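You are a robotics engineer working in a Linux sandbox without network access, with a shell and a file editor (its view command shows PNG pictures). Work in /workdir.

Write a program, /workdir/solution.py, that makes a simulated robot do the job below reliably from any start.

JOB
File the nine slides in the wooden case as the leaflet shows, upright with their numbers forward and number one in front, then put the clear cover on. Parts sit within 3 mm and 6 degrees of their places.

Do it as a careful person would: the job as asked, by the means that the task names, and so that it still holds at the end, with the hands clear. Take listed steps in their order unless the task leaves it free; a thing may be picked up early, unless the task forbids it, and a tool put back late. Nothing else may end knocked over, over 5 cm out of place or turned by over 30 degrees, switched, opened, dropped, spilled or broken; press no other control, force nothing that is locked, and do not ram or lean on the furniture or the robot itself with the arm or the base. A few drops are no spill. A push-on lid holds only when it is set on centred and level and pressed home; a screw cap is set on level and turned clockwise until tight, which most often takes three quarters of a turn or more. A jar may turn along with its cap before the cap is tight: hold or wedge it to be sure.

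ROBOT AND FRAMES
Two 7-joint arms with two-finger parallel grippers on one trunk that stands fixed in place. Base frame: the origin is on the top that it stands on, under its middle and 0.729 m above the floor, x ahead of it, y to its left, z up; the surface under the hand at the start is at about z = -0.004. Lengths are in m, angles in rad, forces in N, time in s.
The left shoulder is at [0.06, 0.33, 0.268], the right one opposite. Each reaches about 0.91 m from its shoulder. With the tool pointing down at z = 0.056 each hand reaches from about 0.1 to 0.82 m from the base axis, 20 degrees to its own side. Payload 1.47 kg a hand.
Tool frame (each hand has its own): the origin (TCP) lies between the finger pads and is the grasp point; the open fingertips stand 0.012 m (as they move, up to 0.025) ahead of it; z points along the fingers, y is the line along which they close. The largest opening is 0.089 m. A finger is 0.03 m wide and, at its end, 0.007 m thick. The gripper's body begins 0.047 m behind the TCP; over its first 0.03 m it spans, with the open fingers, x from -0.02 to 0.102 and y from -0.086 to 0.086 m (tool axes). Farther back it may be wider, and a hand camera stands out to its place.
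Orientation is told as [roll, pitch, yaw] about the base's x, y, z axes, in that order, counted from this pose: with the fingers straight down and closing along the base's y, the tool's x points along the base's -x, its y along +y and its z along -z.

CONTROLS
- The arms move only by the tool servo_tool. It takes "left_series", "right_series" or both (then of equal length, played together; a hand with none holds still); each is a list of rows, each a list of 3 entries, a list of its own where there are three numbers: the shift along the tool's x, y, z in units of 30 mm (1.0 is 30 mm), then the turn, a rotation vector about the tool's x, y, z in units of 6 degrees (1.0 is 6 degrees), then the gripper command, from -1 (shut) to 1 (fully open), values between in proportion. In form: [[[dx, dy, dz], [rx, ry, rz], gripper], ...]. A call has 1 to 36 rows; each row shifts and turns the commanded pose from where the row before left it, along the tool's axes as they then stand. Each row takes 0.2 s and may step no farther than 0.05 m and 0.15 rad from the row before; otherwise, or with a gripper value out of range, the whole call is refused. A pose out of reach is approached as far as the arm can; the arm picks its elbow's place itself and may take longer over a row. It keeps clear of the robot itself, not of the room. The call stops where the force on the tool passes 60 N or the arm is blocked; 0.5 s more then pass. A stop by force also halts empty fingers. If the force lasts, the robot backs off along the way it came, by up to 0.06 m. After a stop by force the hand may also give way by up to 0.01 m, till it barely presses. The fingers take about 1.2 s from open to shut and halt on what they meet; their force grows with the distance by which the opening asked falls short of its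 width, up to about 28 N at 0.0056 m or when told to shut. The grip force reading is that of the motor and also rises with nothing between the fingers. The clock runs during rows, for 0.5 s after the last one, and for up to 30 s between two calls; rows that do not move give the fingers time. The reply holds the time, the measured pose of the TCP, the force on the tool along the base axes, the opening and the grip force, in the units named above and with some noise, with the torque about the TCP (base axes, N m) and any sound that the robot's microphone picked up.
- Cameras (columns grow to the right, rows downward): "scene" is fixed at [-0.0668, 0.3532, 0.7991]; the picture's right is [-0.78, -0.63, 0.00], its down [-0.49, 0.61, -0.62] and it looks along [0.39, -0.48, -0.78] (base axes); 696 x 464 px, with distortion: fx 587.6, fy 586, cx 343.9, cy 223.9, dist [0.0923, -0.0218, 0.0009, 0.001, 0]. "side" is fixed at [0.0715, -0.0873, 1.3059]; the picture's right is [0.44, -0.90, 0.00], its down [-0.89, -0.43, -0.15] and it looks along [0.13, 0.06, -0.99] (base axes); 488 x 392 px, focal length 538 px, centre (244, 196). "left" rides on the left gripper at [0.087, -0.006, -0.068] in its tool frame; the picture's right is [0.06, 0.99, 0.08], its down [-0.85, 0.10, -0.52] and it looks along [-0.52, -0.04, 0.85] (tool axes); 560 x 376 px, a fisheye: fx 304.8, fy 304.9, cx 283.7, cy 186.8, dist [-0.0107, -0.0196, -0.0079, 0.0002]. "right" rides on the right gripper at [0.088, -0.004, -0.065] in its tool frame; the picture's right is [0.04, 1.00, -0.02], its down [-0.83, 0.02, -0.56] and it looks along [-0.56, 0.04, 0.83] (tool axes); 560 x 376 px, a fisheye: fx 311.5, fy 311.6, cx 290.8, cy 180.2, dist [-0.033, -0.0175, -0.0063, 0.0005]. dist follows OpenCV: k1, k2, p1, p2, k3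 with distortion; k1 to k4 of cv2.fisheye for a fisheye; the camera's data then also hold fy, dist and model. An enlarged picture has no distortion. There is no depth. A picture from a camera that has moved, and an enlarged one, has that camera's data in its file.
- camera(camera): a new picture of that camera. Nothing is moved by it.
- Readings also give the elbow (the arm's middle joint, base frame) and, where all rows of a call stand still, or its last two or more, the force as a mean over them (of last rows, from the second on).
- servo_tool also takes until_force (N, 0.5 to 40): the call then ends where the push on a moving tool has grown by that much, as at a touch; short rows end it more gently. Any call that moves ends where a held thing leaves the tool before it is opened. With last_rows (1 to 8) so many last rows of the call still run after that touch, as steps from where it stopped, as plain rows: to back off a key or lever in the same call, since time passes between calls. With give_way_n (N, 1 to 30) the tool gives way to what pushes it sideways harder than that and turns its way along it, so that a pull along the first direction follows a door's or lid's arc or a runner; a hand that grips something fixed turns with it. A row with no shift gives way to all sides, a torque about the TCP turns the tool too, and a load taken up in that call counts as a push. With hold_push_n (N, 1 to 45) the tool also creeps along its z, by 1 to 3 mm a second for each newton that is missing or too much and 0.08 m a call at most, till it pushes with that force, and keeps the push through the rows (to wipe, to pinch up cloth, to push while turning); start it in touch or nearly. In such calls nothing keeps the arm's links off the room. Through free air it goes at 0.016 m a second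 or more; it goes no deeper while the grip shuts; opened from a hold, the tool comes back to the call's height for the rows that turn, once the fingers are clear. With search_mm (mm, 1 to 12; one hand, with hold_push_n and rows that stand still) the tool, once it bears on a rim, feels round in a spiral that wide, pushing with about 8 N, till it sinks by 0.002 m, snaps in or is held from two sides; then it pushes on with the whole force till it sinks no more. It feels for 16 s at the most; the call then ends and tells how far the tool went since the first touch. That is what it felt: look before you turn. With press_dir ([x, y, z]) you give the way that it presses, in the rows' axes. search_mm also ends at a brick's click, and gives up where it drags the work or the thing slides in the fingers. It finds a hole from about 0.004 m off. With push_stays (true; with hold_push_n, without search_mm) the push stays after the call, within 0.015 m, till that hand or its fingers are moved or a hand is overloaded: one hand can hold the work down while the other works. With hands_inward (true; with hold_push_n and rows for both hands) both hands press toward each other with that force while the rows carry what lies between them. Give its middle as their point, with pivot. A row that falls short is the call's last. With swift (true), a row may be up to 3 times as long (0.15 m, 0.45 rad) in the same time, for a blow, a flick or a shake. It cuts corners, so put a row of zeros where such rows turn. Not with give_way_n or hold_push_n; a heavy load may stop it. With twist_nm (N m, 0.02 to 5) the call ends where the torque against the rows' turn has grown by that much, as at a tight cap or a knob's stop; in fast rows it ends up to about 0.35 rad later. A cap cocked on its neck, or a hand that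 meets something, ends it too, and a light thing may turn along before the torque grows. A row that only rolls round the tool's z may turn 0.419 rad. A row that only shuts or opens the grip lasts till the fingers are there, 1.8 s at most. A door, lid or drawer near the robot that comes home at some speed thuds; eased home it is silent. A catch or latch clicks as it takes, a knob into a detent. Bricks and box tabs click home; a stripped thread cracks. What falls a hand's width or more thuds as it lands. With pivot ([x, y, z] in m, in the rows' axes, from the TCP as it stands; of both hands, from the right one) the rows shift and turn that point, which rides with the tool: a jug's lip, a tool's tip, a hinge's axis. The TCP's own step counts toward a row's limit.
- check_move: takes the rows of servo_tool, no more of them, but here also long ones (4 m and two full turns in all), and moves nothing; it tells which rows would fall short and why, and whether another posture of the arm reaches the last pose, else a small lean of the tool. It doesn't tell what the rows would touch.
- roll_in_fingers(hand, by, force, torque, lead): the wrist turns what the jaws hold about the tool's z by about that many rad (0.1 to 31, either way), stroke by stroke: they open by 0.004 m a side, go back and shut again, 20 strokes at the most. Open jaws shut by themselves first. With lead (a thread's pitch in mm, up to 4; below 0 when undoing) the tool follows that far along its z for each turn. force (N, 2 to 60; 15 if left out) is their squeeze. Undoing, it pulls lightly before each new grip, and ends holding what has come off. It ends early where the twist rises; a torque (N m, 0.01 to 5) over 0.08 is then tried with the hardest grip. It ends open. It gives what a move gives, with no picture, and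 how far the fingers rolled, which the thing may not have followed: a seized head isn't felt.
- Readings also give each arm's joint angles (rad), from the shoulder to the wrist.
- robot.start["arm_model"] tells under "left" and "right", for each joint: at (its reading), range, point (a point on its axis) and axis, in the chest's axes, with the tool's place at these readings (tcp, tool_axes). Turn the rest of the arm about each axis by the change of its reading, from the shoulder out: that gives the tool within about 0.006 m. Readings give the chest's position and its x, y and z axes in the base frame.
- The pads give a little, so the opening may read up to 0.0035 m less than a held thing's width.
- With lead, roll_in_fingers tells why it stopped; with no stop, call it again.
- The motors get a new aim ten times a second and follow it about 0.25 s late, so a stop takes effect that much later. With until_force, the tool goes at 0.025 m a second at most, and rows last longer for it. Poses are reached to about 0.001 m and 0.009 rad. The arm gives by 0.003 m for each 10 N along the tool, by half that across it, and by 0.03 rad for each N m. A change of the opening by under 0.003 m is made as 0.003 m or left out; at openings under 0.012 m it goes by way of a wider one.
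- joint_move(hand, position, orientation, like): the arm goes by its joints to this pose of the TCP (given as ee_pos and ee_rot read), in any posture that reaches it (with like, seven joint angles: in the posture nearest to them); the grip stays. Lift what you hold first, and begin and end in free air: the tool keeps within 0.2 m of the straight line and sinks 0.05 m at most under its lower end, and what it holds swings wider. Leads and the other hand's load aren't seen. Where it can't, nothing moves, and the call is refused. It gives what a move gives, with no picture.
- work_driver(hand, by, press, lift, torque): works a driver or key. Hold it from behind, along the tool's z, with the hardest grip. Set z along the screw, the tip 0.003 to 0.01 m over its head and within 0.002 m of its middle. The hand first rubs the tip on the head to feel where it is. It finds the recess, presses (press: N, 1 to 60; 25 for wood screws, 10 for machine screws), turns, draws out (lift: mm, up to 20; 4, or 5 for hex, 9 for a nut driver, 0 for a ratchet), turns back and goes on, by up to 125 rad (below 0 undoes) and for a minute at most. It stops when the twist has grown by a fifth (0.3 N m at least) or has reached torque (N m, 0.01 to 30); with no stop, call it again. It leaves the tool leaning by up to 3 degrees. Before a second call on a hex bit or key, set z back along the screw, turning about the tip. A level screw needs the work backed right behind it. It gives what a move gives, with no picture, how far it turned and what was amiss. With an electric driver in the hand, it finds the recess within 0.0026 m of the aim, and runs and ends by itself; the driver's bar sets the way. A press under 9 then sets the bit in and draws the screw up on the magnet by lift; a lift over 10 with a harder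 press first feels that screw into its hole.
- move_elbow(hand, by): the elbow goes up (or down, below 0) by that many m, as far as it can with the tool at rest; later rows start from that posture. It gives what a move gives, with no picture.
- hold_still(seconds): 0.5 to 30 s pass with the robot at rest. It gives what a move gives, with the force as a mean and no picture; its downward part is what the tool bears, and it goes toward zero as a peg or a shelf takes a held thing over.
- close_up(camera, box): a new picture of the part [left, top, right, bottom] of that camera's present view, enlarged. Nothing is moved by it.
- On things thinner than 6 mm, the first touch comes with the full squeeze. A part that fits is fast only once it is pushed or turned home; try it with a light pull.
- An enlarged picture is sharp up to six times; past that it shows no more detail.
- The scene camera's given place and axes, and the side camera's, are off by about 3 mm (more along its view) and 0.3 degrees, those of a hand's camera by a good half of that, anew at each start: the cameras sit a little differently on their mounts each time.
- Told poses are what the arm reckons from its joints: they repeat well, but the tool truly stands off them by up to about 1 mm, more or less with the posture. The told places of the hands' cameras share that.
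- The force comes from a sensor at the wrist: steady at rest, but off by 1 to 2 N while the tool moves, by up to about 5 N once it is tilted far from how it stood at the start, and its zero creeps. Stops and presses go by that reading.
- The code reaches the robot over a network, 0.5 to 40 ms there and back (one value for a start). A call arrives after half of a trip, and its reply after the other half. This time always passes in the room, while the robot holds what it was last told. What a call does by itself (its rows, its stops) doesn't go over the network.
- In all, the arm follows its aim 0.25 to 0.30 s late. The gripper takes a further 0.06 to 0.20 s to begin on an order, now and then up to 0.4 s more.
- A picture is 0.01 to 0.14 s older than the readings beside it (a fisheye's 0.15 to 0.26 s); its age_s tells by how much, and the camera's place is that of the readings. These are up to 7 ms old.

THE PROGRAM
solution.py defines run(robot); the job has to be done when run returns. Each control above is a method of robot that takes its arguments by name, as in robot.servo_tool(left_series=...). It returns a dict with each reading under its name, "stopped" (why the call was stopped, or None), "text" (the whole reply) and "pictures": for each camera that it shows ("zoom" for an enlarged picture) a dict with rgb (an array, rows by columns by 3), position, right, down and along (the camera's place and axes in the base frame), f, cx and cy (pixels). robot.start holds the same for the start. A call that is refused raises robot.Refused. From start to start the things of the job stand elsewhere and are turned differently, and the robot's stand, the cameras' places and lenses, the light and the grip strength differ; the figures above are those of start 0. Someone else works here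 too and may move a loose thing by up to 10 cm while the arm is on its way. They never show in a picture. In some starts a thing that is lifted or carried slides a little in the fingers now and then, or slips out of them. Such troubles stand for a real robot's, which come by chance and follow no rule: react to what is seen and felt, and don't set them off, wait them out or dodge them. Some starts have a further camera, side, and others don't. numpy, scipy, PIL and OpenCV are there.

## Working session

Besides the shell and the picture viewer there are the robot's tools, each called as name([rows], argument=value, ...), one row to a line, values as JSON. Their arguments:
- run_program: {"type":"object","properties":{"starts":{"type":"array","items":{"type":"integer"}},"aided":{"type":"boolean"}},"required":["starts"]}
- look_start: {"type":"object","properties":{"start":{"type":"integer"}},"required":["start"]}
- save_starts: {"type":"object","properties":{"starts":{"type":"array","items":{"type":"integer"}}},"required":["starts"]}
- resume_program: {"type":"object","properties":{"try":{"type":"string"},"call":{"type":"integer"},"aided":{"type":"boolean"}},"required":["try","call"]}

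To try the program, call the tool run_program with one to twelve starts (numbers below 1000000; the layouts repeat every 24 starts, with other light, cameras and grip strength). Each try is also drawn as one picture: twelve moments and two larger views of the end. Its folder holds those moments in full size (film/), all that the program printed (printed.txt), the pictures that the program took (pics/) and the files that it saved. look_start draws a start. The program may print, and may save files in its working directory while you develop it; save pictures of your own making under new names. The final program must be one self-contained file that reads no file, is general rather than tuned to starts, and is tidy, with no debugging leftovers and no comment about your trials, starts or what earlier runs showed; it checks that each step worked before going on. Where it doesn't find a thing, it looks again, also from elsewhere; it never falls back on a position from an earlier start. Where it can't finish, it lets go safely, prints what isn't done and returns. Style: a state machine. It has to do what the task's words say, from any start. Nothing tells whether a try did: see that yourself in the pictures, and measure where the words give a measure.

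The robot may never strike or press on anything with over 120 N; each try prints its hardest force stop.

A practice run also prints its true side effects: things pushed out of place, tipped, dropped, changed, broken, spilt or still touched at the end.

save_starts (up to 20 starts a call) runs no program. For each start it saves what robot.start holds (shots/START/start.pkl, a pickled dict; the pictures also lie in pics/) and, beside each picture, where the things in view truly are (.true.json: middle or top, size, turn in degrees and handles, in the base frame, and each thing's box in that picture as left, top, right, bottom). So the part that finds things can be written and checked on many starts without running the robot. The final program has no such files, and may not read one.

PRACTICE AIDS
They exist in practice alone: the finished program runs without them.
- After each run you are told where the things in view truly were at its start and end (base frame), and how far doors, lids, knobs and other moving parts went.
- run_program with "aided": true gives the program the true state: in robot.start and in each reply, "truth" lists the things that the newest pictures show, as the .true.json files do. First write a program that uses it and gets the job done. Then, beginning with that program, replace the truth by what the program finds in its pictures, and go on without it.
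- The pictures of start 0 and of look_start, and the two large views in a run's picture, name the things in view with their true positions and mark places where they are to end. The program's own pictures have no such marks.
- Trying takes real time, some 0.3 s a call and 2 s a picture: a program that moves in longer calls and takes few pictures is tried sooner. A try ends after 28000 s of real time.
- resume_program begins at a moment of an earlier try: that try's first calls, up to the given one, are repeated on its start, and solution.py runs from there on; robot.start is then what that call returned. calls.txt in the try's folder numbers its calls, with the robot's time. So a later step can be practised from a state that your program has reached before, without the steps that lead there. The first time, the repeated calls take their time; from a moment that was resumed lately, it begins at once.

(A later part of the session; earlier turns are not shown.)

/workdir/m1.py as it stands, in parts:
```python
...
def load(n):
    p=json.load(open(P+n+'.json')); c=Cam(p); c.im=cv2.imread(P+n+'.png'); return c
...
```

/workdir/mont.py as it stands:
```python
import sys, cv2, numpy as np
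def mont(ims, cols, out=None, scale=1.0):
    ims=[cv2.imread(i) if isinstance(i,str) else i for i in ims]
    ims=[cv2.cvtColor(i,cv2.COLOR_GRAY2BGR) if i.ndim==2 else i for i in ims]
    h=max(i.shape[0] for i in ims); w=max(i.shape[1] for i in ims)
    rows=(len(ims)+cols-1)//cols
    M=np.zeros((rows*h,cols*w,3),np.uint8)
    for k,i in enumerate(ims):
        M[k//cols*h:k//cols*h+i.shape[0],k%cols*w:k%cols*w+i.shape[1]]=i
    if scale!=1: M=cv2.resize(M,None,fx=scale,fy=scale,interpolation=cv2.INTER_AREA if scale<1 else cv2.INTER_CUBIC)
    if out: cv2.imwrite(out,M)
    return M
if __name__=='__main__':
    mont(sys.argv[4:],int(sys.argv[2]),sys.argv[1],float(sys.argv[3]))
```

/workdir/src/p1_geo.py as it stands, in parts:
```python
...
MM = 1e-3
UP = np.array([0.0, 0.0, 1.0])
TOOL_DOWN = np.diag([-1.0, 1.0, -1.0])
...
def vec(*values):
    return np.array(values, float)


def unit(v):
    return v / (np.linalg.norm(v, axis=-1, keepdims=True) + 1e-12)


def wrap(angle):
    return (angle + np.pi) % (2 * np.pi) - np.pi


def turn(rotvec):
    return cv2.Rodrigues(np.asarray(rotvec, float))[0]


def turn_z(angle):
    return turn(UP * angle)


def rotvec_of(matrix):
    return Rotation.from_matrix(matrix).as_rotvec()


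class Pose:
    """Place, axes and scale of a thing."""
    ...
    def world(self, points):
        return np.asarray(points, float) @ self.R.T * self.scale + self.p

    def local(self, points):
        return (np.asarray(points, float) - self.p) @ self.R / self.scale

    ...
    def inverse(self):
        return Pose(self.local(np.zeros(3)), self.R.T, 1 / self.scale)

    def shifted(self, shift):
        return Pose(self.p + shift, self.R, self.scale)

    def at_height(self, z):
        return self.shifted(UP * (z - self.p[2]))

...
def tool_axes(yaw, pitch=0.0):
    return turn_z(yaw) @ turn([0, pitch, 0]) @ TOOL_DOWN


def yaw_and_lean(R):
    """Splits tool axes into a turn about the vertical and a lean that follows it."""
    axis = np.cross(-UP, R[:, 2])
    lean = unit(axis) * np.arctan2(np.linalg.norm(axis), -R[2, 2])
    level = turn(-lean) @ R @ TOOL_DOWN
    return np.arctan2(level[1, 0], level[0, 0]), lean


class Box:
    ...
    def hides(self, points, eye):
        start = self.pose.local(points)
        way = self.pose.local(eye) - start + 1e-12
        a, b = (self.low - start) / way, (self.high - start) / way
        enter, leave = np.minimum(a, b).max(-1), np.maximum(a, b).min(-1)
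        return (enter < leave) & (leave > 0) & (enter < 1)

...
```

View /workdir/v/a.png

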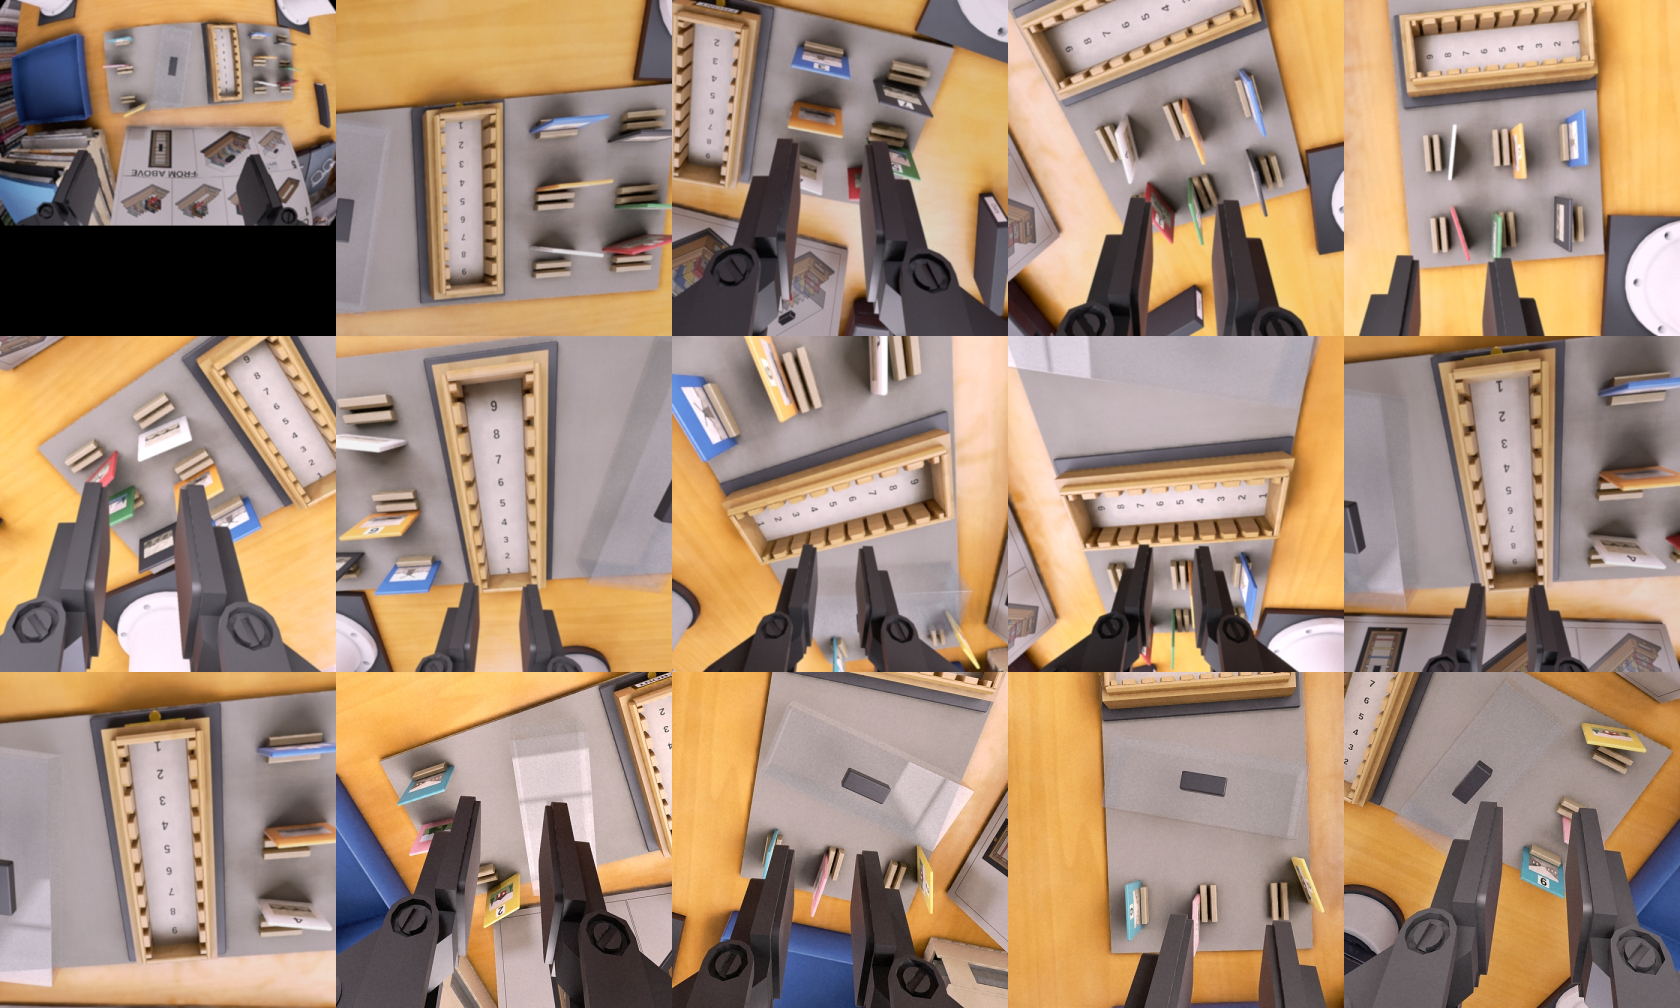

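```bash
cd /workdir && cat > src/p2_view.py <<'EOF'
# ---------------------------------------------------------------- pictures

def fingertip(opening):
    """How far the fingertips stand ahead of the TCP at this opening."""
    return np.sqrt(0.055 ** 2 - (opening / 2 - 0.009) ** 2) - 0.030


def finger_boxes(tool, opening, margin=0.0):
    tip, half = fingertip(opening), opening / 2
    parts = [(vec(-0.015, half, tip - 0.04), vec(0.015, half + 0.007, tip)),
             (vec(-0.016, half, -0.05), vec(0.016, half + 0.016, tip - 0.033)),
             (vec(-0.016, half, -0.07), vec(0.016, half + 0.045, tip - 0.046))]
    return [Box(tool @ Pose(np.zeros(3), turn_z(side)), low - margin, high + margin)
            for side in (0, np.pi) for low, high in parts]


class Lens:
    def __init__(self, picture):
        self.focal = vec(picture["f"], picture.get("fy", picture["f"]))
        self.centre = vec(picture["cx"], picture["cy"]) - 0.5
        self.size = np.array(picture["rgb"].shape[1::-1])
        self.model, self.dist = picture.get("model"), picture.get("dist")

    def pixels(self, q):
        """Pixels of points given in the camera's frame."""
        r = np.hypot(q[..., 0], q[..., 1]) + 1e-12
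        if self.model == "fisheye":
            t = np.arctan2(r, q[..., 2])
            t = t * np.polyval([*self.dist[::-1], 1], np.minimum(t * t, 1.5))
        else:
            t = r / np.maximum(q[..., 2], 1e-6)
            if self.dist is not None:
                t = t * np.polyval([self.dist[1], self.dist[0], 1], np.minimum(t * t, 1.5))
        return q[..., :2] * (t / r)[..., None] * self.focal + self.centre


def camera_pose(picture):
    u, _, v = np.linalg.svd(np.array([picture["right"], picture["down"], picture["along"]], float).T)
    return Pose(picture["position"], u @ v)


class View:
    """A picture with its camera's pose and the robot's parts that block it."""

    def __init__(self, picture, correction=Pose(np.zeros(3)), blocks=()):
        self.lens = Lens(picture)
        self.told = camera_pose(picture)
        self.pose = self.told @ correction
        self.image = cv2.GaussianBlur(np.asarray(picture["rgb"], np.float32) / 255, (0, 0), 0.6)
        self.blocks = list(blocks)

    @property
    def eye(self):
        return self.pose.p

    def project(self, points):
        return self.lens.pixels(self.pose.local(points))

    def at(self, pixels):
        grid = np.clip(pixels, -9, 9999).astype(np.float32).reshape(len(pixels), -1, 2)
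        colours = cv2.remap(self.image, grid, None, cv2.INTER_LINEAR, borderMode=cv2.BORDER_REPLICATE)
        return colours.reshape(*pixels.shape[:-1], 3)

    def colours(self, points):
        return self.at(self.project(points))

    def sees(self, points, blocks=()):
        pixels = self.project(points)
        seen = ((pixels > 2) & (pixels < self.lens.size - 3)).all(-1)
        for box in (*self.blocks, *blocks):
            seen &= ~box.hides(points, self.eye)
        return seen


EOF
cat > src/p5_arm.py <<'EOF'
# ---------------------------------------------------------------- arms

class Trouble(Exception):
    """A step did not work."""


class Link:
    """The robot and its newest readings."""

    def __init__(self, robot):
        self.robot, self.readings, self.at_rest = robot, robot.start, True

    def call(self, control, **arguments):
        try:
            reply = getattr(self.robot, control)(**arguments)
        except self.robot.Refused as refusal:
            raise Trouble(f"{control} was refused: {refusal}")
        if "left_ee_pos" in reply:
            self.readings, self.at_rest = reply, control == "hold_still"
        return reply

    def rest(self):
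        """Pictures lag behind the readings, so the arms must have stood for a moment."""
        if not self.at_rest:
            self.call("hold_still", seconds=0.5)


class Arm:
    FULL_OPENING = 0.0888
    SIGHT = 0.34          # angle from the tool's z to the middle of the camera's free field

    def __init__(self, link, name):
        self.link, self.name = link, name
        self.side = 1 if name == "left" else -1
        start = link.robot.start
        self.model = {key: np.array(value, float) for key, value in start["arm_model"][name].items()}
        self.chest = Pose(start["chest position"], np.array(start["chest axes"], float).T)
        self.shoulder = self.chest.world(self.model["point"][0])
        self.opening = self.FULL_OPENING
        picture = link.call("camera", camera=name)["pictures"][name]
        self.lens = Lens(picture)
        self.mount = self.pose.inverse() @ camera_pose(picture)
        self.correction = Pose(np.zeros(3))
        self.home = Pose([0.44, 0.32 * self.side, 0.42], tool_axes(self.side * np.pi / 2))

    def read(self, key):
        return np.array(self.link.readings[f"{self.name}_{key}"], float)

    @property
    def pose(self):
        return Pose(self.read("ee_pos"), Rotation.from_euler("xyz", self.read("ee_rot")).as_matrix() @ TOOL_DOWN)

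    @property
    def joints(self):
        return self.read("joint angles")

    @property
    def width(self):
        return float(self.read("grip_width"))

    @property
    def force(self):
        return self.read("wrist_force")

    @property
    def parked(self):
        return np.linalg.norm(self.pose.p - self.home.p) < 0.03

    # kinematics

    def azimuth(self, point):
        return np.arctan2(point[1] - self.shoulder[1], point[0] - self.shoulder[0])

    def forward(self, joints):
        """The tool's pose, and a point and the axis of each joint."""
        frame, points, axes = self.chest, [], []
        for point, axis, change in zip(self.model["point"], self.model["axis"], joints - self.model["at"]):
            points.append(frame.world(point))
            axes.append(frame.R @ axis)
            R = turn(unit(axis) * change)
            frame = frame @ Pose(point - R @ point, R)
        return frame @ Pose(self.model["tcp"], self.model["tool_axes"].T), np.array(points), np.array(axes)

    def lean(self, joints):
        """How far the elbow stands beside the upright plane through shoulder and wrist."""
        points = self.forward(joints)[1]
        return unit(np.cross(UP, points[4] - self.shoulder)) @ (points[3] - self.shoulder)

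    def solve(self, goal):
        """Joint angles that reach the pose with the elbow high, or None."""
        low, high = self.model["range"].T + [[0.06], [-0.06]]
        high[3] += 0.03
        low[3] = 0.62
        azimuth = self.azimuth(goal.world([0, 0, -0.2]))
        twist = wrap(self.side * (yaw_and_lean(goal.R)[0] - azimuth) - np.pi)
        for q7 in (twist, -np.sign(twist) * 2.9):
            q = np.clip([-self.side * azimuth, -0.2, 0, 2.2, 0, 1.1, q7], low, high)
            for step in range(40):
                tool, points, axes = self.forward(q)
                beside = unit(np.cross(UP, points[4] - self.shoulder))
                pull = 0.3 if step < 20 else 0.0
                elbow = np.cross(axes, points[3] - points) @ beside * (np.arange(7) < 3)
                jacobian = np.vstack([np.cross(axes, tool.p - points).T, 0.3 * axes.T, pull * elbow])
                error = np.r_[goal.p - tool.p, 0.3 * cv2.Rodrigues(goal.R @ tool.R.T)[0].ravel(),
                              -pull * beside @ (points[3] - self.shoulder)]
                if np.abs(error[:6]).max() < 1 * MM and abs(error[6]) < 3 * MM:
                    break
                free = np.ones(7)
                for _ in range(2):
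                    part = jacobian * free
                    change = part.T @ np.linalg.solve(part @ part.T + 1e-4 * np.eye(7), error)
                    free = ~(((q <= low) & (change < 0)) | ((q >= high) & (change > 0)))
                q = np.clip(q + change * min(1, 0.5 / (np.abs(change).max() + 1e-9)), low, high)
            else:
                continue
            if abs(self.lean(q)) < 0.16:
                return q
        return None

    # motion

    def servo(self, steps, **options):
        """Plays steps given in the tool's own frame. Returns why the robot stopped, if it did."""
        grip = float(np.clip(2 * self.opening / self.FULL_OPENING - 1, -1, 1))
        rows = [[(step.p / 0.03).tolist(), (rotvec_of(step.R) / np.radians(6)).tolist(), grip] for step in steps]
        for first in range(0, len(rows), 36):
            reply = self.link.call("servo_tool", **{f"{self.name}_series": rows[first:first + 36]}, **options)
            if reply["stopped"]:
                return reply["stopped"]
        return None

    def glide(self, *goals, stride=0.035, **options):
        """Goes through the poses in straight lines."""
        steps, last = [], self.pose
        for goal in goals:
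            start, spin = last, rotvec_of(goal.R @ last.R.T)
            count = int(max(np.linalg.norm(goal.p - start.p) / stride, np.linalg.norm(spin) / 0.14)) + 1
            for t in np.arange(1, count + 1) / count:
                pose = Pose(start.p + t * (goal.p - start.p), turn(t * spin) @ start.R)
                steps.append(last.inverse() @ pose)
                last = pose
        return self.servo(steps, **options)

    def shift(self, shift, **options):
        return self.glide(self.pose.shifted(shift), **options)

    def set_opening(self, opening):
        self.opening = opening
        self.servo([Pose(np.zeros(3))] * 2)

    def swing(self, goal, joints):
        angles = Rotation.from_matrix(goal.R @ TOOL_DOWN).as_euler("xyz")
        return self.link.call("joint_move", hand=self.name, position=goal.p.tolist(),
                              orientation=angles.tolist(), like=joints.tolist())["stopped"]

    def travel(self, goal, height, middle):
        """Goes to the pose, no lower than height on the way. Long turns of the wrist are made
        by the joints and near the middle of the work, which keeps elbow and camera off the room."""
        joints = self.solve(goal)
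        if joints is None:
            raise Trouble(f"the {self.name} hand cannot reach {goal.p.round(3)}")
        start, end = (pose.at_height(max(height, pose.p[2])) for pose in (self.pose, goal))
        path = [start]
        twist = joints[6] - self.joints[6]
        if abs(twist) > 1.2 or abs(self.lean(self.joints)) > 0.09:
            for point in sorted(np.linspace(start.p, end.p, 9), key=lambda p: np.linalg.norm((p - middle)[:2])):
                point = vec(min(point[0], middle[0] + 0.03), point[1], point[2])
                before, after = (Pose(point, turn_z(self.azimuth(point) - self.azimuth(pose.p)) @ pose.R)
                                 for pose in (start, end))
                posture = self.solve(after)
                if posture is None or abs(posture[6] - joints[6]) > 1.2:
                    after = Pose(point, end.R)
                    posture = self.solve(after)
                if posture is not None and abs(posture[6] - joints[6]) <= 1.2:
                    stopped = self.glide(start, before) or self.swing(after, posture)
                    if stopped:
                        return stopped
                    path = []
                    break
        return self.glide(*path, end, goal)

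    def park(self):
        if self.parked:
            return
        self.glide(self.pose.at_height(max(0.34, self.pose.p[2])), stride=0.045)
        self.swing(self.home, self.solve(self.home))

    # seeing

    def viewpoint(self, eye, target, yaw):
        """The tool pose of this yaw whose camera is at eye and sees target clear of the fingers."""
        way = turn_z(yaw).T @ (target - eye)
        R = tool_axes(yaw, self.SIGHT - np.arctan2(way[0], -way[2]))
        return Pose(eye - R @ self.mount.p, R)

    def look(self, points=None):
        """A picture from the hand's camera, enlarged to the points if any are given."""
        self.link.rest()
        if points is None:
            picture = self.link.call("camera", camera=self.name)["pictures"][self.name]
        else:
            pixels = self.lens.pixels((self.pose @ self.mount @ self.correction).local(points))
            low = np.clip(pixels.min(0) - 6, 0, self.lens.size - 40)
            high = np.clip(pixels.max(0) + 6, low + 40, self.lens.size)
            box = [int(v) for v in (*low, *high)]
            picture = self.link.call("close_up", camera=self.name, box=box)["pictures"]["zoom"]
        return View(picture, self.correction, finger_boxes(self.pose, self.width, 2.5 * MM))


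EOF
cat > devhooks.py <<'EOF'

# ======== development hooks ========
import pickle as _pickle, time as _time, io as _io
np.set_printoptions(suppress=True, linewidth=220, precision=4)
DEV = {'log': [], 'tag': '', 'truth': {}, 'text': [], 'n': 0, 'arms': {}}
def note(*a):
    s = _io.StringIO(); print(*a, file=s); DEV['text'].append('[%d] ' % DEV['n'] + s.getvalue())
_call = Link.call
def _logged_call(self, control, **kw):
    DEV['n'] += 1
    try:
        r = _call(self, control, **kw)
    except Trouble as e:
        note('REFUSED', e); raise
    for t in r.get('truth') or []: DEV['truth'][t['name']] = dict(t, n=DEV['n'])
    if r.get('stopped'): note('   stopped:', control, r['stopped'])
    for line in r['text'].split('\n'):
        if any(w in line.lower() for w in ('sound', 'heard', 'thud', 'click', 'short', 'slid')): note('   text:', line)
    if control in ('camera', 'close_up'):
        h = kw['camera']; pic = r['pictures']['zoom' if control == 'close_up' else h]
        rec = {k: v for k, v in pic.items() if k != 'rgb'}
        rec['jpg'] = cv2.imencode('.jpg', pic['rgb'][..., ::-1], [cv2.IMWRITE_JPEG_QUALITY, 98, cv2.IMWRITE_JPEG_SAMPLING_FACTOR, cv2.IMWRITE_JPEG_SAMPLING_FACTOR_444])[1]
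        arm = DEV['arms'].get(h)
        DEV['log'].append(dict(n=DEV['n'], tag=DEV['tag'], hand=h, pic=rec, truth=dict(DEV['truth']),
                               corr=(arm.correction.p, arm.correction.R) if arm else None,
                               read={k: v for k, v in self.readings.items() if k.startswith(('left_', 'right_', 'clock'))}))
    return r
Link.call = _logged_call
_arm_init = Arm.__init__
def _init(self, link, name):
    _arm_init(self, link, name); DEV['arms'][name] = self
Arm.__init__ = _init
def dev_start(robot):
    DEV.update(log=[], tag='', truth={t['name']: dict(t, n=0) for t in robot.start.get('truth') or []}, text=[], n=0, arms={})
def dev_save():
    _pickle.dump(DEV['log'], open('log.pkl', 'wb')); open('notes.txt', 'w').write(''.join(DEV['text']))
EOF
cat > collect2.py <<'EOF'
def corners(lo,hi): return np.array([[a,b,c] for a in (lo[0],hi[0]) for b in (lo[1],hi[1]) for c in (lo[2],hi[2])])
def run(robot):
    dev_start(robot)
    try: collect(robot)
    finally: dev_save()
def collect(robot):
    link=Link(robot); L,R=Arm(link,'left'),Arm(link,'right'); T=DEV['truth']
    t=T['wooden slide case']; C=Pose([*t['centre'][:2],t['foot_top_z'][0]],turn_z(np.radians(t['yaw']+90))); c=C.p
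    CB=C.world(corners([-.1,-.048,0],[.1,.048,.036]))
    def go(a,g,tag,h=0.13):
        DEV['tag']=tag
        try: s=a.travel(g,h,c)
        except Trouble as e: note(tag,e); return False
        b=a.pose; note(tag,a.name,g.p.round(3),'err',((b.p-g.p)*1e3).round(1),(rotvec_of(b.R@g.R.T)*1e3).round(),a.joints.round(2),'lean %.3f'%a.lean(a.joints),s,link.readings['clock']); return True
    R.park(); L.park()
    go(L,L.viewpoint(vec(0.26,-0.02,0.45),vec(0.29,-0.02,0),0),'over'); L.look(); DEV['tag']='overcase'; L.look(CB)
    for a in (L,R):
        s=a.side
        g=c+[0,0.135 if s>0 else -0.185,0.03]; G=g+corners([-.12,-.12,0],[.12,.12,0])
        y=np.clip(g[1]-s*0.04,-0.09,0.09)
        for eye,yaw in [(vec(g[0]-0.16,y,0.36),0),(vec(g[0]+0.01,g[1],0.38),1.57),(vec(g[0]+0.16,g[1]-s*0.08,0.36),3.14)]:
            if go(a,a.viewpoint(eye,g,s*yaw),'survey'): a.look(G)
        y0=wrap(2*C.yaw)/2
        for yaw,z,dx in [(4.5,0.11,0),(3.14,0.14,-0.02),(1.57,0.11,0),(0,0.14,0.02)]:
            if go(a,Pose(c+[dx,0,z],tool_axes(y0+s*yaw)),'cal',0.1): a.look(CB)
            if DETAIL and yaw in (1.57,4.5):
                DEV['tag']='detail'
                for x in (-0.066,-0.022,0.022,0.066): a.look(C.world(corners([x-.028,-.028,.02],[x+.028,.028,.02])))
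        if DETAIL:
            rng=np.random.default_rng(0); go(a,Pose(c+[0,0,0.11],tool_axes(y0+s*1.57)),'jitter',0.1)
            for k in range(12):
                d=rng.normal(size=3)*(0.0005 if k<8 else 0.003)*(k not in(0,3)); p=a.pose; a.shift(d); a.look(CB)
                note('jit',(d*1e3).round(2),((a.pose.p-p.p)*1e3).round(1),(rotvec_of(a.pose.R@p.R.T)*1e3).round(),a.joints)
        a.opening=0.03
        for n in list(T):
            if not n.endswith('lecture slide') or (T[n]['centre'][1]-c[1])*s<0: continue
            t=T[n]; S=Pose(t['centre'],turn_z(wrap(2*np.radians(t['yaw']+90))/2))
            for off in (-0.055,0.055,0):
                if go(a,Pose(S.world([off,0,0.065]),tool_axes(S.yaw+s*np.pi/2)),'slide:'+n.split()[0],0.09): a.look(S.world(corners([-.008,-.03,-.028],[.008,.03,.028])))
        if s<0:
            t=T['clear slide cover']; S=Pose(t['centre'],turn_z(wrap(2*np.radians(t['yaw']+90))/2)); a.opening=0.05
            if go(a,Pose(S.world([0,0,0.075]),tool_axes(S.yaw)),'cover',0.1): a.look(S.world(corners([-.025,-.02,.01],[.025,.02,.028]))); a.look()
        a.opening=0.0888; a.park()
EOF
(cat src/p1_geo.py src/p2_view.py src/p5_arm.py devhooks.py collect2.py; echo "DETAIL=True") > solution.py
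cat > tik.py <<'EOF'
import pickle,time
exec(open('solution.py').read())
class Rb:
    start=pickle.load(open('shots/12/start.pkl','rb')); Refused=KeyError
    def camera(s,camera): return dict(pictures=s.start['pictures'],text='')
link=Link(Rb())
for n in ('left','right'):
    a=Arm(link,n); t=time.time()
    print(a.solve(a.home), time.time()-t)
    for r in (0.15,0.18,0.2,0.22,0.3,0.6,0.68,0.7,0.72):
        print(r,''.join('#' if a.solve(Pose(a.shoulder*[1,1,0]+turn_z(-a.side*1.0)@vec(r,0,0.07),tool_axes(y))) is not None else '.' for y in np.radians(np.arange(0,360,6))))
EOF
python3 tik.py
```

```text
[ 0.0266 -0.2838  0.      1.7806 -0.0001  1.6449 -1.5444] 0.0017781257629394531
0.15 ............................................................
0.18 .#####..............................#####...................
0.2 ##############################################..############
0.22 ############################################################
0.3 ############################################################
0.6 ############################################################
0.68 ############################################################
0.7 ############################################################
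0.72 ############################################################
[ 0.0258 -0.2842  0.      1.7808 -0.0001  1.6449 -1.5449] 0.0013103485107421875
0.15 ............................................................
0.18 ....................#####..............................#####
0.2 #####..#####################################################
0.22 ############################################################
0.3 ############################################################
0.6 ############################################################
0.68 ############################################################
0.7 ############################################################
0.72 ############################################################
```

run_program(starts=[70,36], aided=true)

```text
start 70: the program ran to its end; ended at 222 s after 252 calls; force stops 0; side effects: none; picture: runs/007_start70/film.png
truly, at the start (base frame, m): wooden slide case middle [0.283, -0.052, 0.016], turned -89.0 degrees; red lecture slide middle [0.205, -0.297, 0.023], turned 96.0 degrees; yellow lecture slide middle [0.355, 0.045, 0.023], turned -89.0 degrees; blue lecture slide middle [0.285, 0.128, 0.023], turned -89.0 degrees; white lecture slide middle [0.354, 0.128, 0.023], turned 91.0 degrees; green lecture slide middle [0.275, -0.297, 0.023], turned -73.0 degrees; orange lecture slide middle [0.229, 0.032, 0.023], turned 88.0 degrees; black lecture slide middle [0.215, 0.127, 0.023], turned -89.0 degrees; pink lecture slide middle [0.37, -0.278, 0.023], turned -93.0 degrees; teal lecture slide middle [0.285, 0.044, 0.023], turned -89.0 degrees; clear slide cover middle [0.296, -0.176, 0.025], turned 105.0 degrees; stack of papers middle [0.571, -0.477, 0.231], turned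 -88.0 degrees; lecture slide leaflet middle [0.557, -0.086, 0.125], turned -89.0 degrees; blue folder middle [0.583, -0.481, 0.252], turned -91.0 degrees; black folder middle [0.579, -0.476, 0.217], turned -91.0 degrees; stack of papers middle [0.571, -0.48, 0.205], turned -91.0 degrees
truly, at the end (base frame, m): wooden slide case middle [0.283, -0.052, 0.016], turned -89.0 degrees; red lecture slide middle [0.205, -0.297, 0.023], turned 96.0 degrees; yellow lecture slide middle [0.355, 0.045, 0.023], turned -89.0 degrees; blue lecture slide middle [0.285, 0.128, 0.023], turned -89.0 degrees; white lecture slide middle [0.354, 0.128, 0.023], turned 91.0 degrees; green lecture slide middle [0.275, -0.297, 0.023], turned -73.0 degrees; orange lecture slide middle [0.229, 0.032, 0.023], turned 88.0 degrees; black lecture slide middle [0.215, 0.127, 0.023], turned -89.0 degrees; pink lecture slide middle [0.37, -0.278, 0.023], turned -93.0 degrees; teal lecture slide middle [0.285, 0.044, 0.023], turned -89.0 degrees; clear slide cover middle [0.296, -0.176, 0.025], turned 105.0 degrees; blue folder middle [0.583, -0.481, 0.252], turned -91.0 degrees; stack of papers middle [0.571, -0.477, 0.231], turned -88.0 degrees; black folder middle [0.579, -0.476, 0.217], turned -91.0 degrees; stack of papers middle [0.571, -0.48, 0.205], turned -91.0 degrees; stack of papers middle [0.587, -0.474, 0.151], turned -92.0 degrees
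truly, parts that move: disc player play key slides from 0 (shut) to 2 (open) mm: -0 at the start, -0 to -0 on the way, -0 at the end; radio aerial turns from 0 (shut) to 115 (open) degrees: -0 at the start, -0 to -0 on the way, -0 at the end; radio tuning dial turns from 0 (shut) to 280 (open) degrees: 35 at the start, 35 to 35 on the way, 35 at the end

start 36: the program ran to its end; ended at 226 s after 254 calls; force stops 0; side effects: none; picture: runs/007_start36/film.png
truly, at the start (base frame, m): wooden slide case middle [0.319, -0.032, 0.015], turned 108.0 degrees; red lecture slide middle [0.379, 0.149, 0.022], turned -82.0 degrees; yellow lecture slide middle [0.225, 0.144, 0.022], turned 95.0 degrees; blue lecture slide middle [0.321, -0.232, 0.022], turned 95.0 degrees; white lecture slide middle [0.296, 0.072, 0.022], turned 95.0 degrees; green lecture slide middle [0.395, -0.205, 0.022], turned 96.0 degrees; orange lecture slide middle [0.221, 0.078, 0.022], turned -87.0 degrees; black lecture slide middle [0.265, -0.217, 0.022], turned -74.0 degrees; pink lecture slide middle [0.31, 0.135, 0.022], turned 112.0 degrees; teal lecture slide middle [0.382, 0.069, 0.022], turned -92.0 degrees; clear slide cover middle [0.327, -0.133, 0.023], turned 99.0 degrees; pocket diary middle [0.4, 0.359, 0.001], turned -78.0 degrees; lecture slide leaflet middle [0.582, -0.071, 0.125], turned -85.0 degrees; disc player play key middle [0.596, 0.237, 0.033], slid to -0.0 (shut 0.0, open 0.002); slide sorting board middle [0.306, -0.048, 0.001], turned -85.0 degrees; folded glasses middle [0.635, 0.36, 0.056], turned -55.0 degrees
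truly, at the end (base frame, m): wooden slide case middle [0.319, -0.032, 0.015], turned 108.0 degrees; red lecture slide middle [0.379, 0.149, 0.022], turned -82.0 degrees; yellow lecture slide middle [0.225, 0.144, 0.022], turned 95.0 degrees; blue lecture slide middle [0.321, -0.232, 0.022], turned 95.0 degrees; white lecture slide middle [0.296, 0.072, 0.022], turned 95.0 degrees; green lecture slide middle [0.395, -0.205, 0.022], turned 96.0 degrees; orange lecture slide middle [0.221, 0.078, 0.022], turned -87.0 degrees; black lecture slide middle [0.265, -0.217, 0.022], turned -74.0 degrees; pink lecture slide middle [0.31, 0.135, 0.022], turned 112.0 degrees; teal lecture slide middle [0.382, 0.069, 0.022], turned -92.0 degrees; clear slide cover middle [0.327, -0.133, 0.023], turned 99.0 degrees; blue folder middle [0.636, -0.436, 0.251], turned -84.0 degrees; stack of papers middle [0.636, -0.434, 0.238], turned -85.0 degrees; black folder middle [0.637, -0.431, 0.226], turned -85.0 degrees; stack of papers middle [0.636, -0.433, 0.213], turned -86.0 degrees; black folder middle [0.636, -0.432, 0.199], turned -86.0 degrees
truly, parts that move: disc player play key slides from 0 (shut) to 2 (open) mm: -0 at the start, -0 to -0 on the way, -0 at the end; radio aerial tip slides from 0 (shut) to 170 (open) mm: 0 at the start, 0 to 0 on the way, 0 at the end; radio aerial turns from 0 (shut) to 115 (open) degrees: -0 at the start, -0 to -0 on the way, -0 at the end; radio tuning dial turns from 0 (shut) to 280 (open) degrees: 35 at the start, 35 to 35 on the way, 35 at the end
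```

```bash
cd /workdir; grep -v "slide:" runs/007_start70/notes.txt | cut -c1-170 | head -24; grep -h -i -E "cannot|stopped|text|REFUSED" runs/007_start*/notes.txt | cut -c1-200; grep -oh "lean [-0-9.]*" runs/007_start*/notes.txt | sort -k2 -n | sed -n '1p;$p'
cat > off.py <<'EOF'
import pickle,glob,sys,time
from mont import mont
for f in sorted(glob.glob('src/p*.py')): exec(compile(open(f).read(),f,'exec'))
np.set_printoptions(suppress=True,linewidth=200,precision=2)
def load(run):
    L=pickle.load(open(glob.glob(f'runs/*{run}')[-1]+'/log.pkl','rb'))
    return L
def view(l,corr=None):
    p=dict(l['pic']); p['rgb']=cv2.imdecode(p['jpg'],1)[...,::-1]; h=l['hand']; r=l['read']
    if h not in('left','right'): return View(p)
    tool=Pose(r[h+'_ee_pos'],Rotation.from_euler('xyz',r[h+'_ee_rot']).as_matrix()@TOOL_DOWN)
    v=View(p,corr or (Pose(*l['corr']) if l['corr'] else Pose(np.zeros(3))),finger_boxes(tool,r[h+'_grip_width'],2.5*MM)); v.tool=tool; v.bgr=p['rgb'][...,::-1].copy(); v.l=l; v.width=r[h+'_grip_width']
    return v
def true_case(l):
    t=l['truth']['wooden slide case']; s=t['size'][1]/0.198
    return Pose([*t['centre'][:2],(t['foot_top_z'][0]+t['centre'][2]-0.018*s+t['foot_top_z'][1]-0.036*s)/3],turn_z(np.radians(t['yaw']+90)),s)
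EOF
python3 -c "
exec(open('off.py').read())
L=load('007_start70')
mont([view(l).bgr for l in L if l['tag'] in('survey','cover')]+[view(l).bgr for l in L if l['tag'] in('slide:white','slide:black')]+[view(l).bgr for l in L if l['tag'] in('detail',)][:1],5,'v/a.png',0.6)"
```

```text
[7] over left [ 0.326 -0.017  0.363] err [-0.8 -0.5  1.4] [-4. -1. -1.] [ 0.51  0.02  0.3   1.61  0.19  1.7  -2.33] lean 0.002 None 9.4
[11] survey left [0.217 0.046 0.304] err [-0.6 -0.   0.2] [2. 4. 0.] [ 0.6  -0.63  0.4   2.35  0.15  1.32 -2.23] lean -0.094 None 12.2
[16] survey left [0.29  0.143 0.289] err [ 0.7 -0.2  0. ] [-4.  0. -6.] [ 0.64 -0.81 -0.13  2.59  0.22  1.18 -1.11] lean 0.046 None 17.7
[21] survey left [0.349 0.    0.304] err [0.3 0.4 0.1] [-2.  1. -3.] [ 0.74 -0.08  0.06  1.9   0.09  1.4   0.78] lean -0.001 None 24.6
[26] cal left [ 0.283 -0.052  0.108] err [-0.1 -0.7 -0.8] [4. 4. 2.] [ 0.93  0.09  0.11  2.31 -0.01  0.75  2.43] lean 0.003 None 31.3
[35] cal left [ 0.263 -0.052  0.138] err [-0.8  0.2 -0.4] [-3. -2. -1.] [ 1.04 -0.    0.04  2.33 -0.    0.82  1.1 ] lean 0.000 None 36.7
[40] cal left [ 0.283 -0.052  0.108] err [0.4 0.4 0.5] [ 3.  4. -0.] [ 0.91  0.09  0.13  2.31 -0.02  0.75 -0.5 ] lean 0.003 None 42.4
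[49] cal left [ 0.303 -0.052  0.138] err [0.5 0.6 0.9] [ 0.  0. -1.] [ 0.93  0.06  0.08  2.24 -0.01  0.84 -2.12] lean 0.001 None 48.1
[54] jitter left [ 0.283 -0.052  0.108] err [ 0.2 -0.2  0.5] [-2.  2. -2.] [ 0.98  0.09  0.06  2.31 -0.    0.74 -0.51] lean 0.001 None 53.8
[57] jit [ 0. -0.  0.] [ 0.   0.  -0.1] [ 2.  0. -0.] [ 0.984  0.089  0.058  2.311 -0.005  0.742 -0.511]
[60] jit [ 0.05 -0.27  0.18] [ 0.   0.  -0.1] [0. 0. 0.] [ 0.984  0.089  0.058  2.311 -0.005  0.742 -0.511]
[63] jit [ 0.65  0.47 -0.35] [0.7 0.7 0. ] [0. 0. 0.] [ 0.983  0.087  0.056  2.313 -0.005  0.742 -0.513]
[66] jit [-0. -0.  0.] [0. 0. 0.] [0. 0. 0.] [ 0.983  0.087  0.056  2.313 -0.005  0.742 -0.513]
[69] jit [-1.16 -0.11 -0.62] [-1.7 -0.3 -1. ] [0. 0. 0.] [ 0.984  0.087  0.058  2.316 -0.005  0.738 -0.51 ]
[72] jit [-0.37 -0.27 -0.16] [ 0.   0.  -0.1] [0. 0. 0.] [ 0.984  0.087  0.058  2.316 -0.005  0.738 -0.51 ]
[75] jit [ 0.21  0.52 -0.06] [0. 0. 0.] [0. 0. 0.] [ 0.984  0.087  0.058  2.316 -0.005  0.738 -0.51 ]
[78] jit [ 0.68 -0.33  0.18] [0. 0. 0.] [0. 0. 0.] [ 0.984  0.087  0.058  2.316 -0.005  0.738 -0.51 ]
[81] jit [ 2.71  0.28 -2.23] [ 2.9  0.6 -2. ] [0. 0. 0.] [ 0.981  0.094  0.056  2.314 -0.005  0.733 -0.515]
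[84] jit [-2.77 -1.37  0.66] [-2.6 -1.9  1.1] [0. 0. 0.] [ 0.984  0.094  0.059  2.313 -0.005  0.737 -0.508]
[87] jit [-3.03 -0.63 -0.48] [-2.9 -0.3 -1.2] [0. 0. 0.] [ 0.988  0.093  0.063  2.316 -0.005  0.733 -0.503]
[90] jit [1.62 0.64 1.07] [1.7 0.4 1.2] [0. 0. 0.] [ 0.986  0.093  0.061  2.314 -0.005  0.737 -0.506]
[147] survey right [ 0.214 -0.093  0.301] err [-0.7 -0.1 -0.2] [ 2.  1. -3.] [ 0.66 -0.78  0.29  2.47  0.12  1.36 -2.28] lean 0.095 None 129.9
[152] survey right [ 0.29  -0.293  0.287] err [-1.3 -1.3  0.4] [-2.  6. -6.] [ 0.26 -0.94 -0.3   2.6   0.1   1.44 -1.5 ] lean -0.126 None 135.4
[157] survey right [ 0.352 -0.154  0.301] err [-0.3  0.8 -0.1] [-2.  2.  2.] [ 0.52 -0.39 -0.01  2.19  0.05  1.43  0.5 ] lean -0.001 None 144.2
[240] slide:black the right hand cannot reach [ 0.212 -0.232  0.087]
[226] slide:red the right hand cannot reach [ 0.15  -0.303  0.088]
[229] slide:red the right hand cannot reach [ 0.205 -0.297  0.088]
[229] slide:green the right hand cannot reach [ 0.222 -0.313  0.088]
lean -0.126
lean 0.095
```

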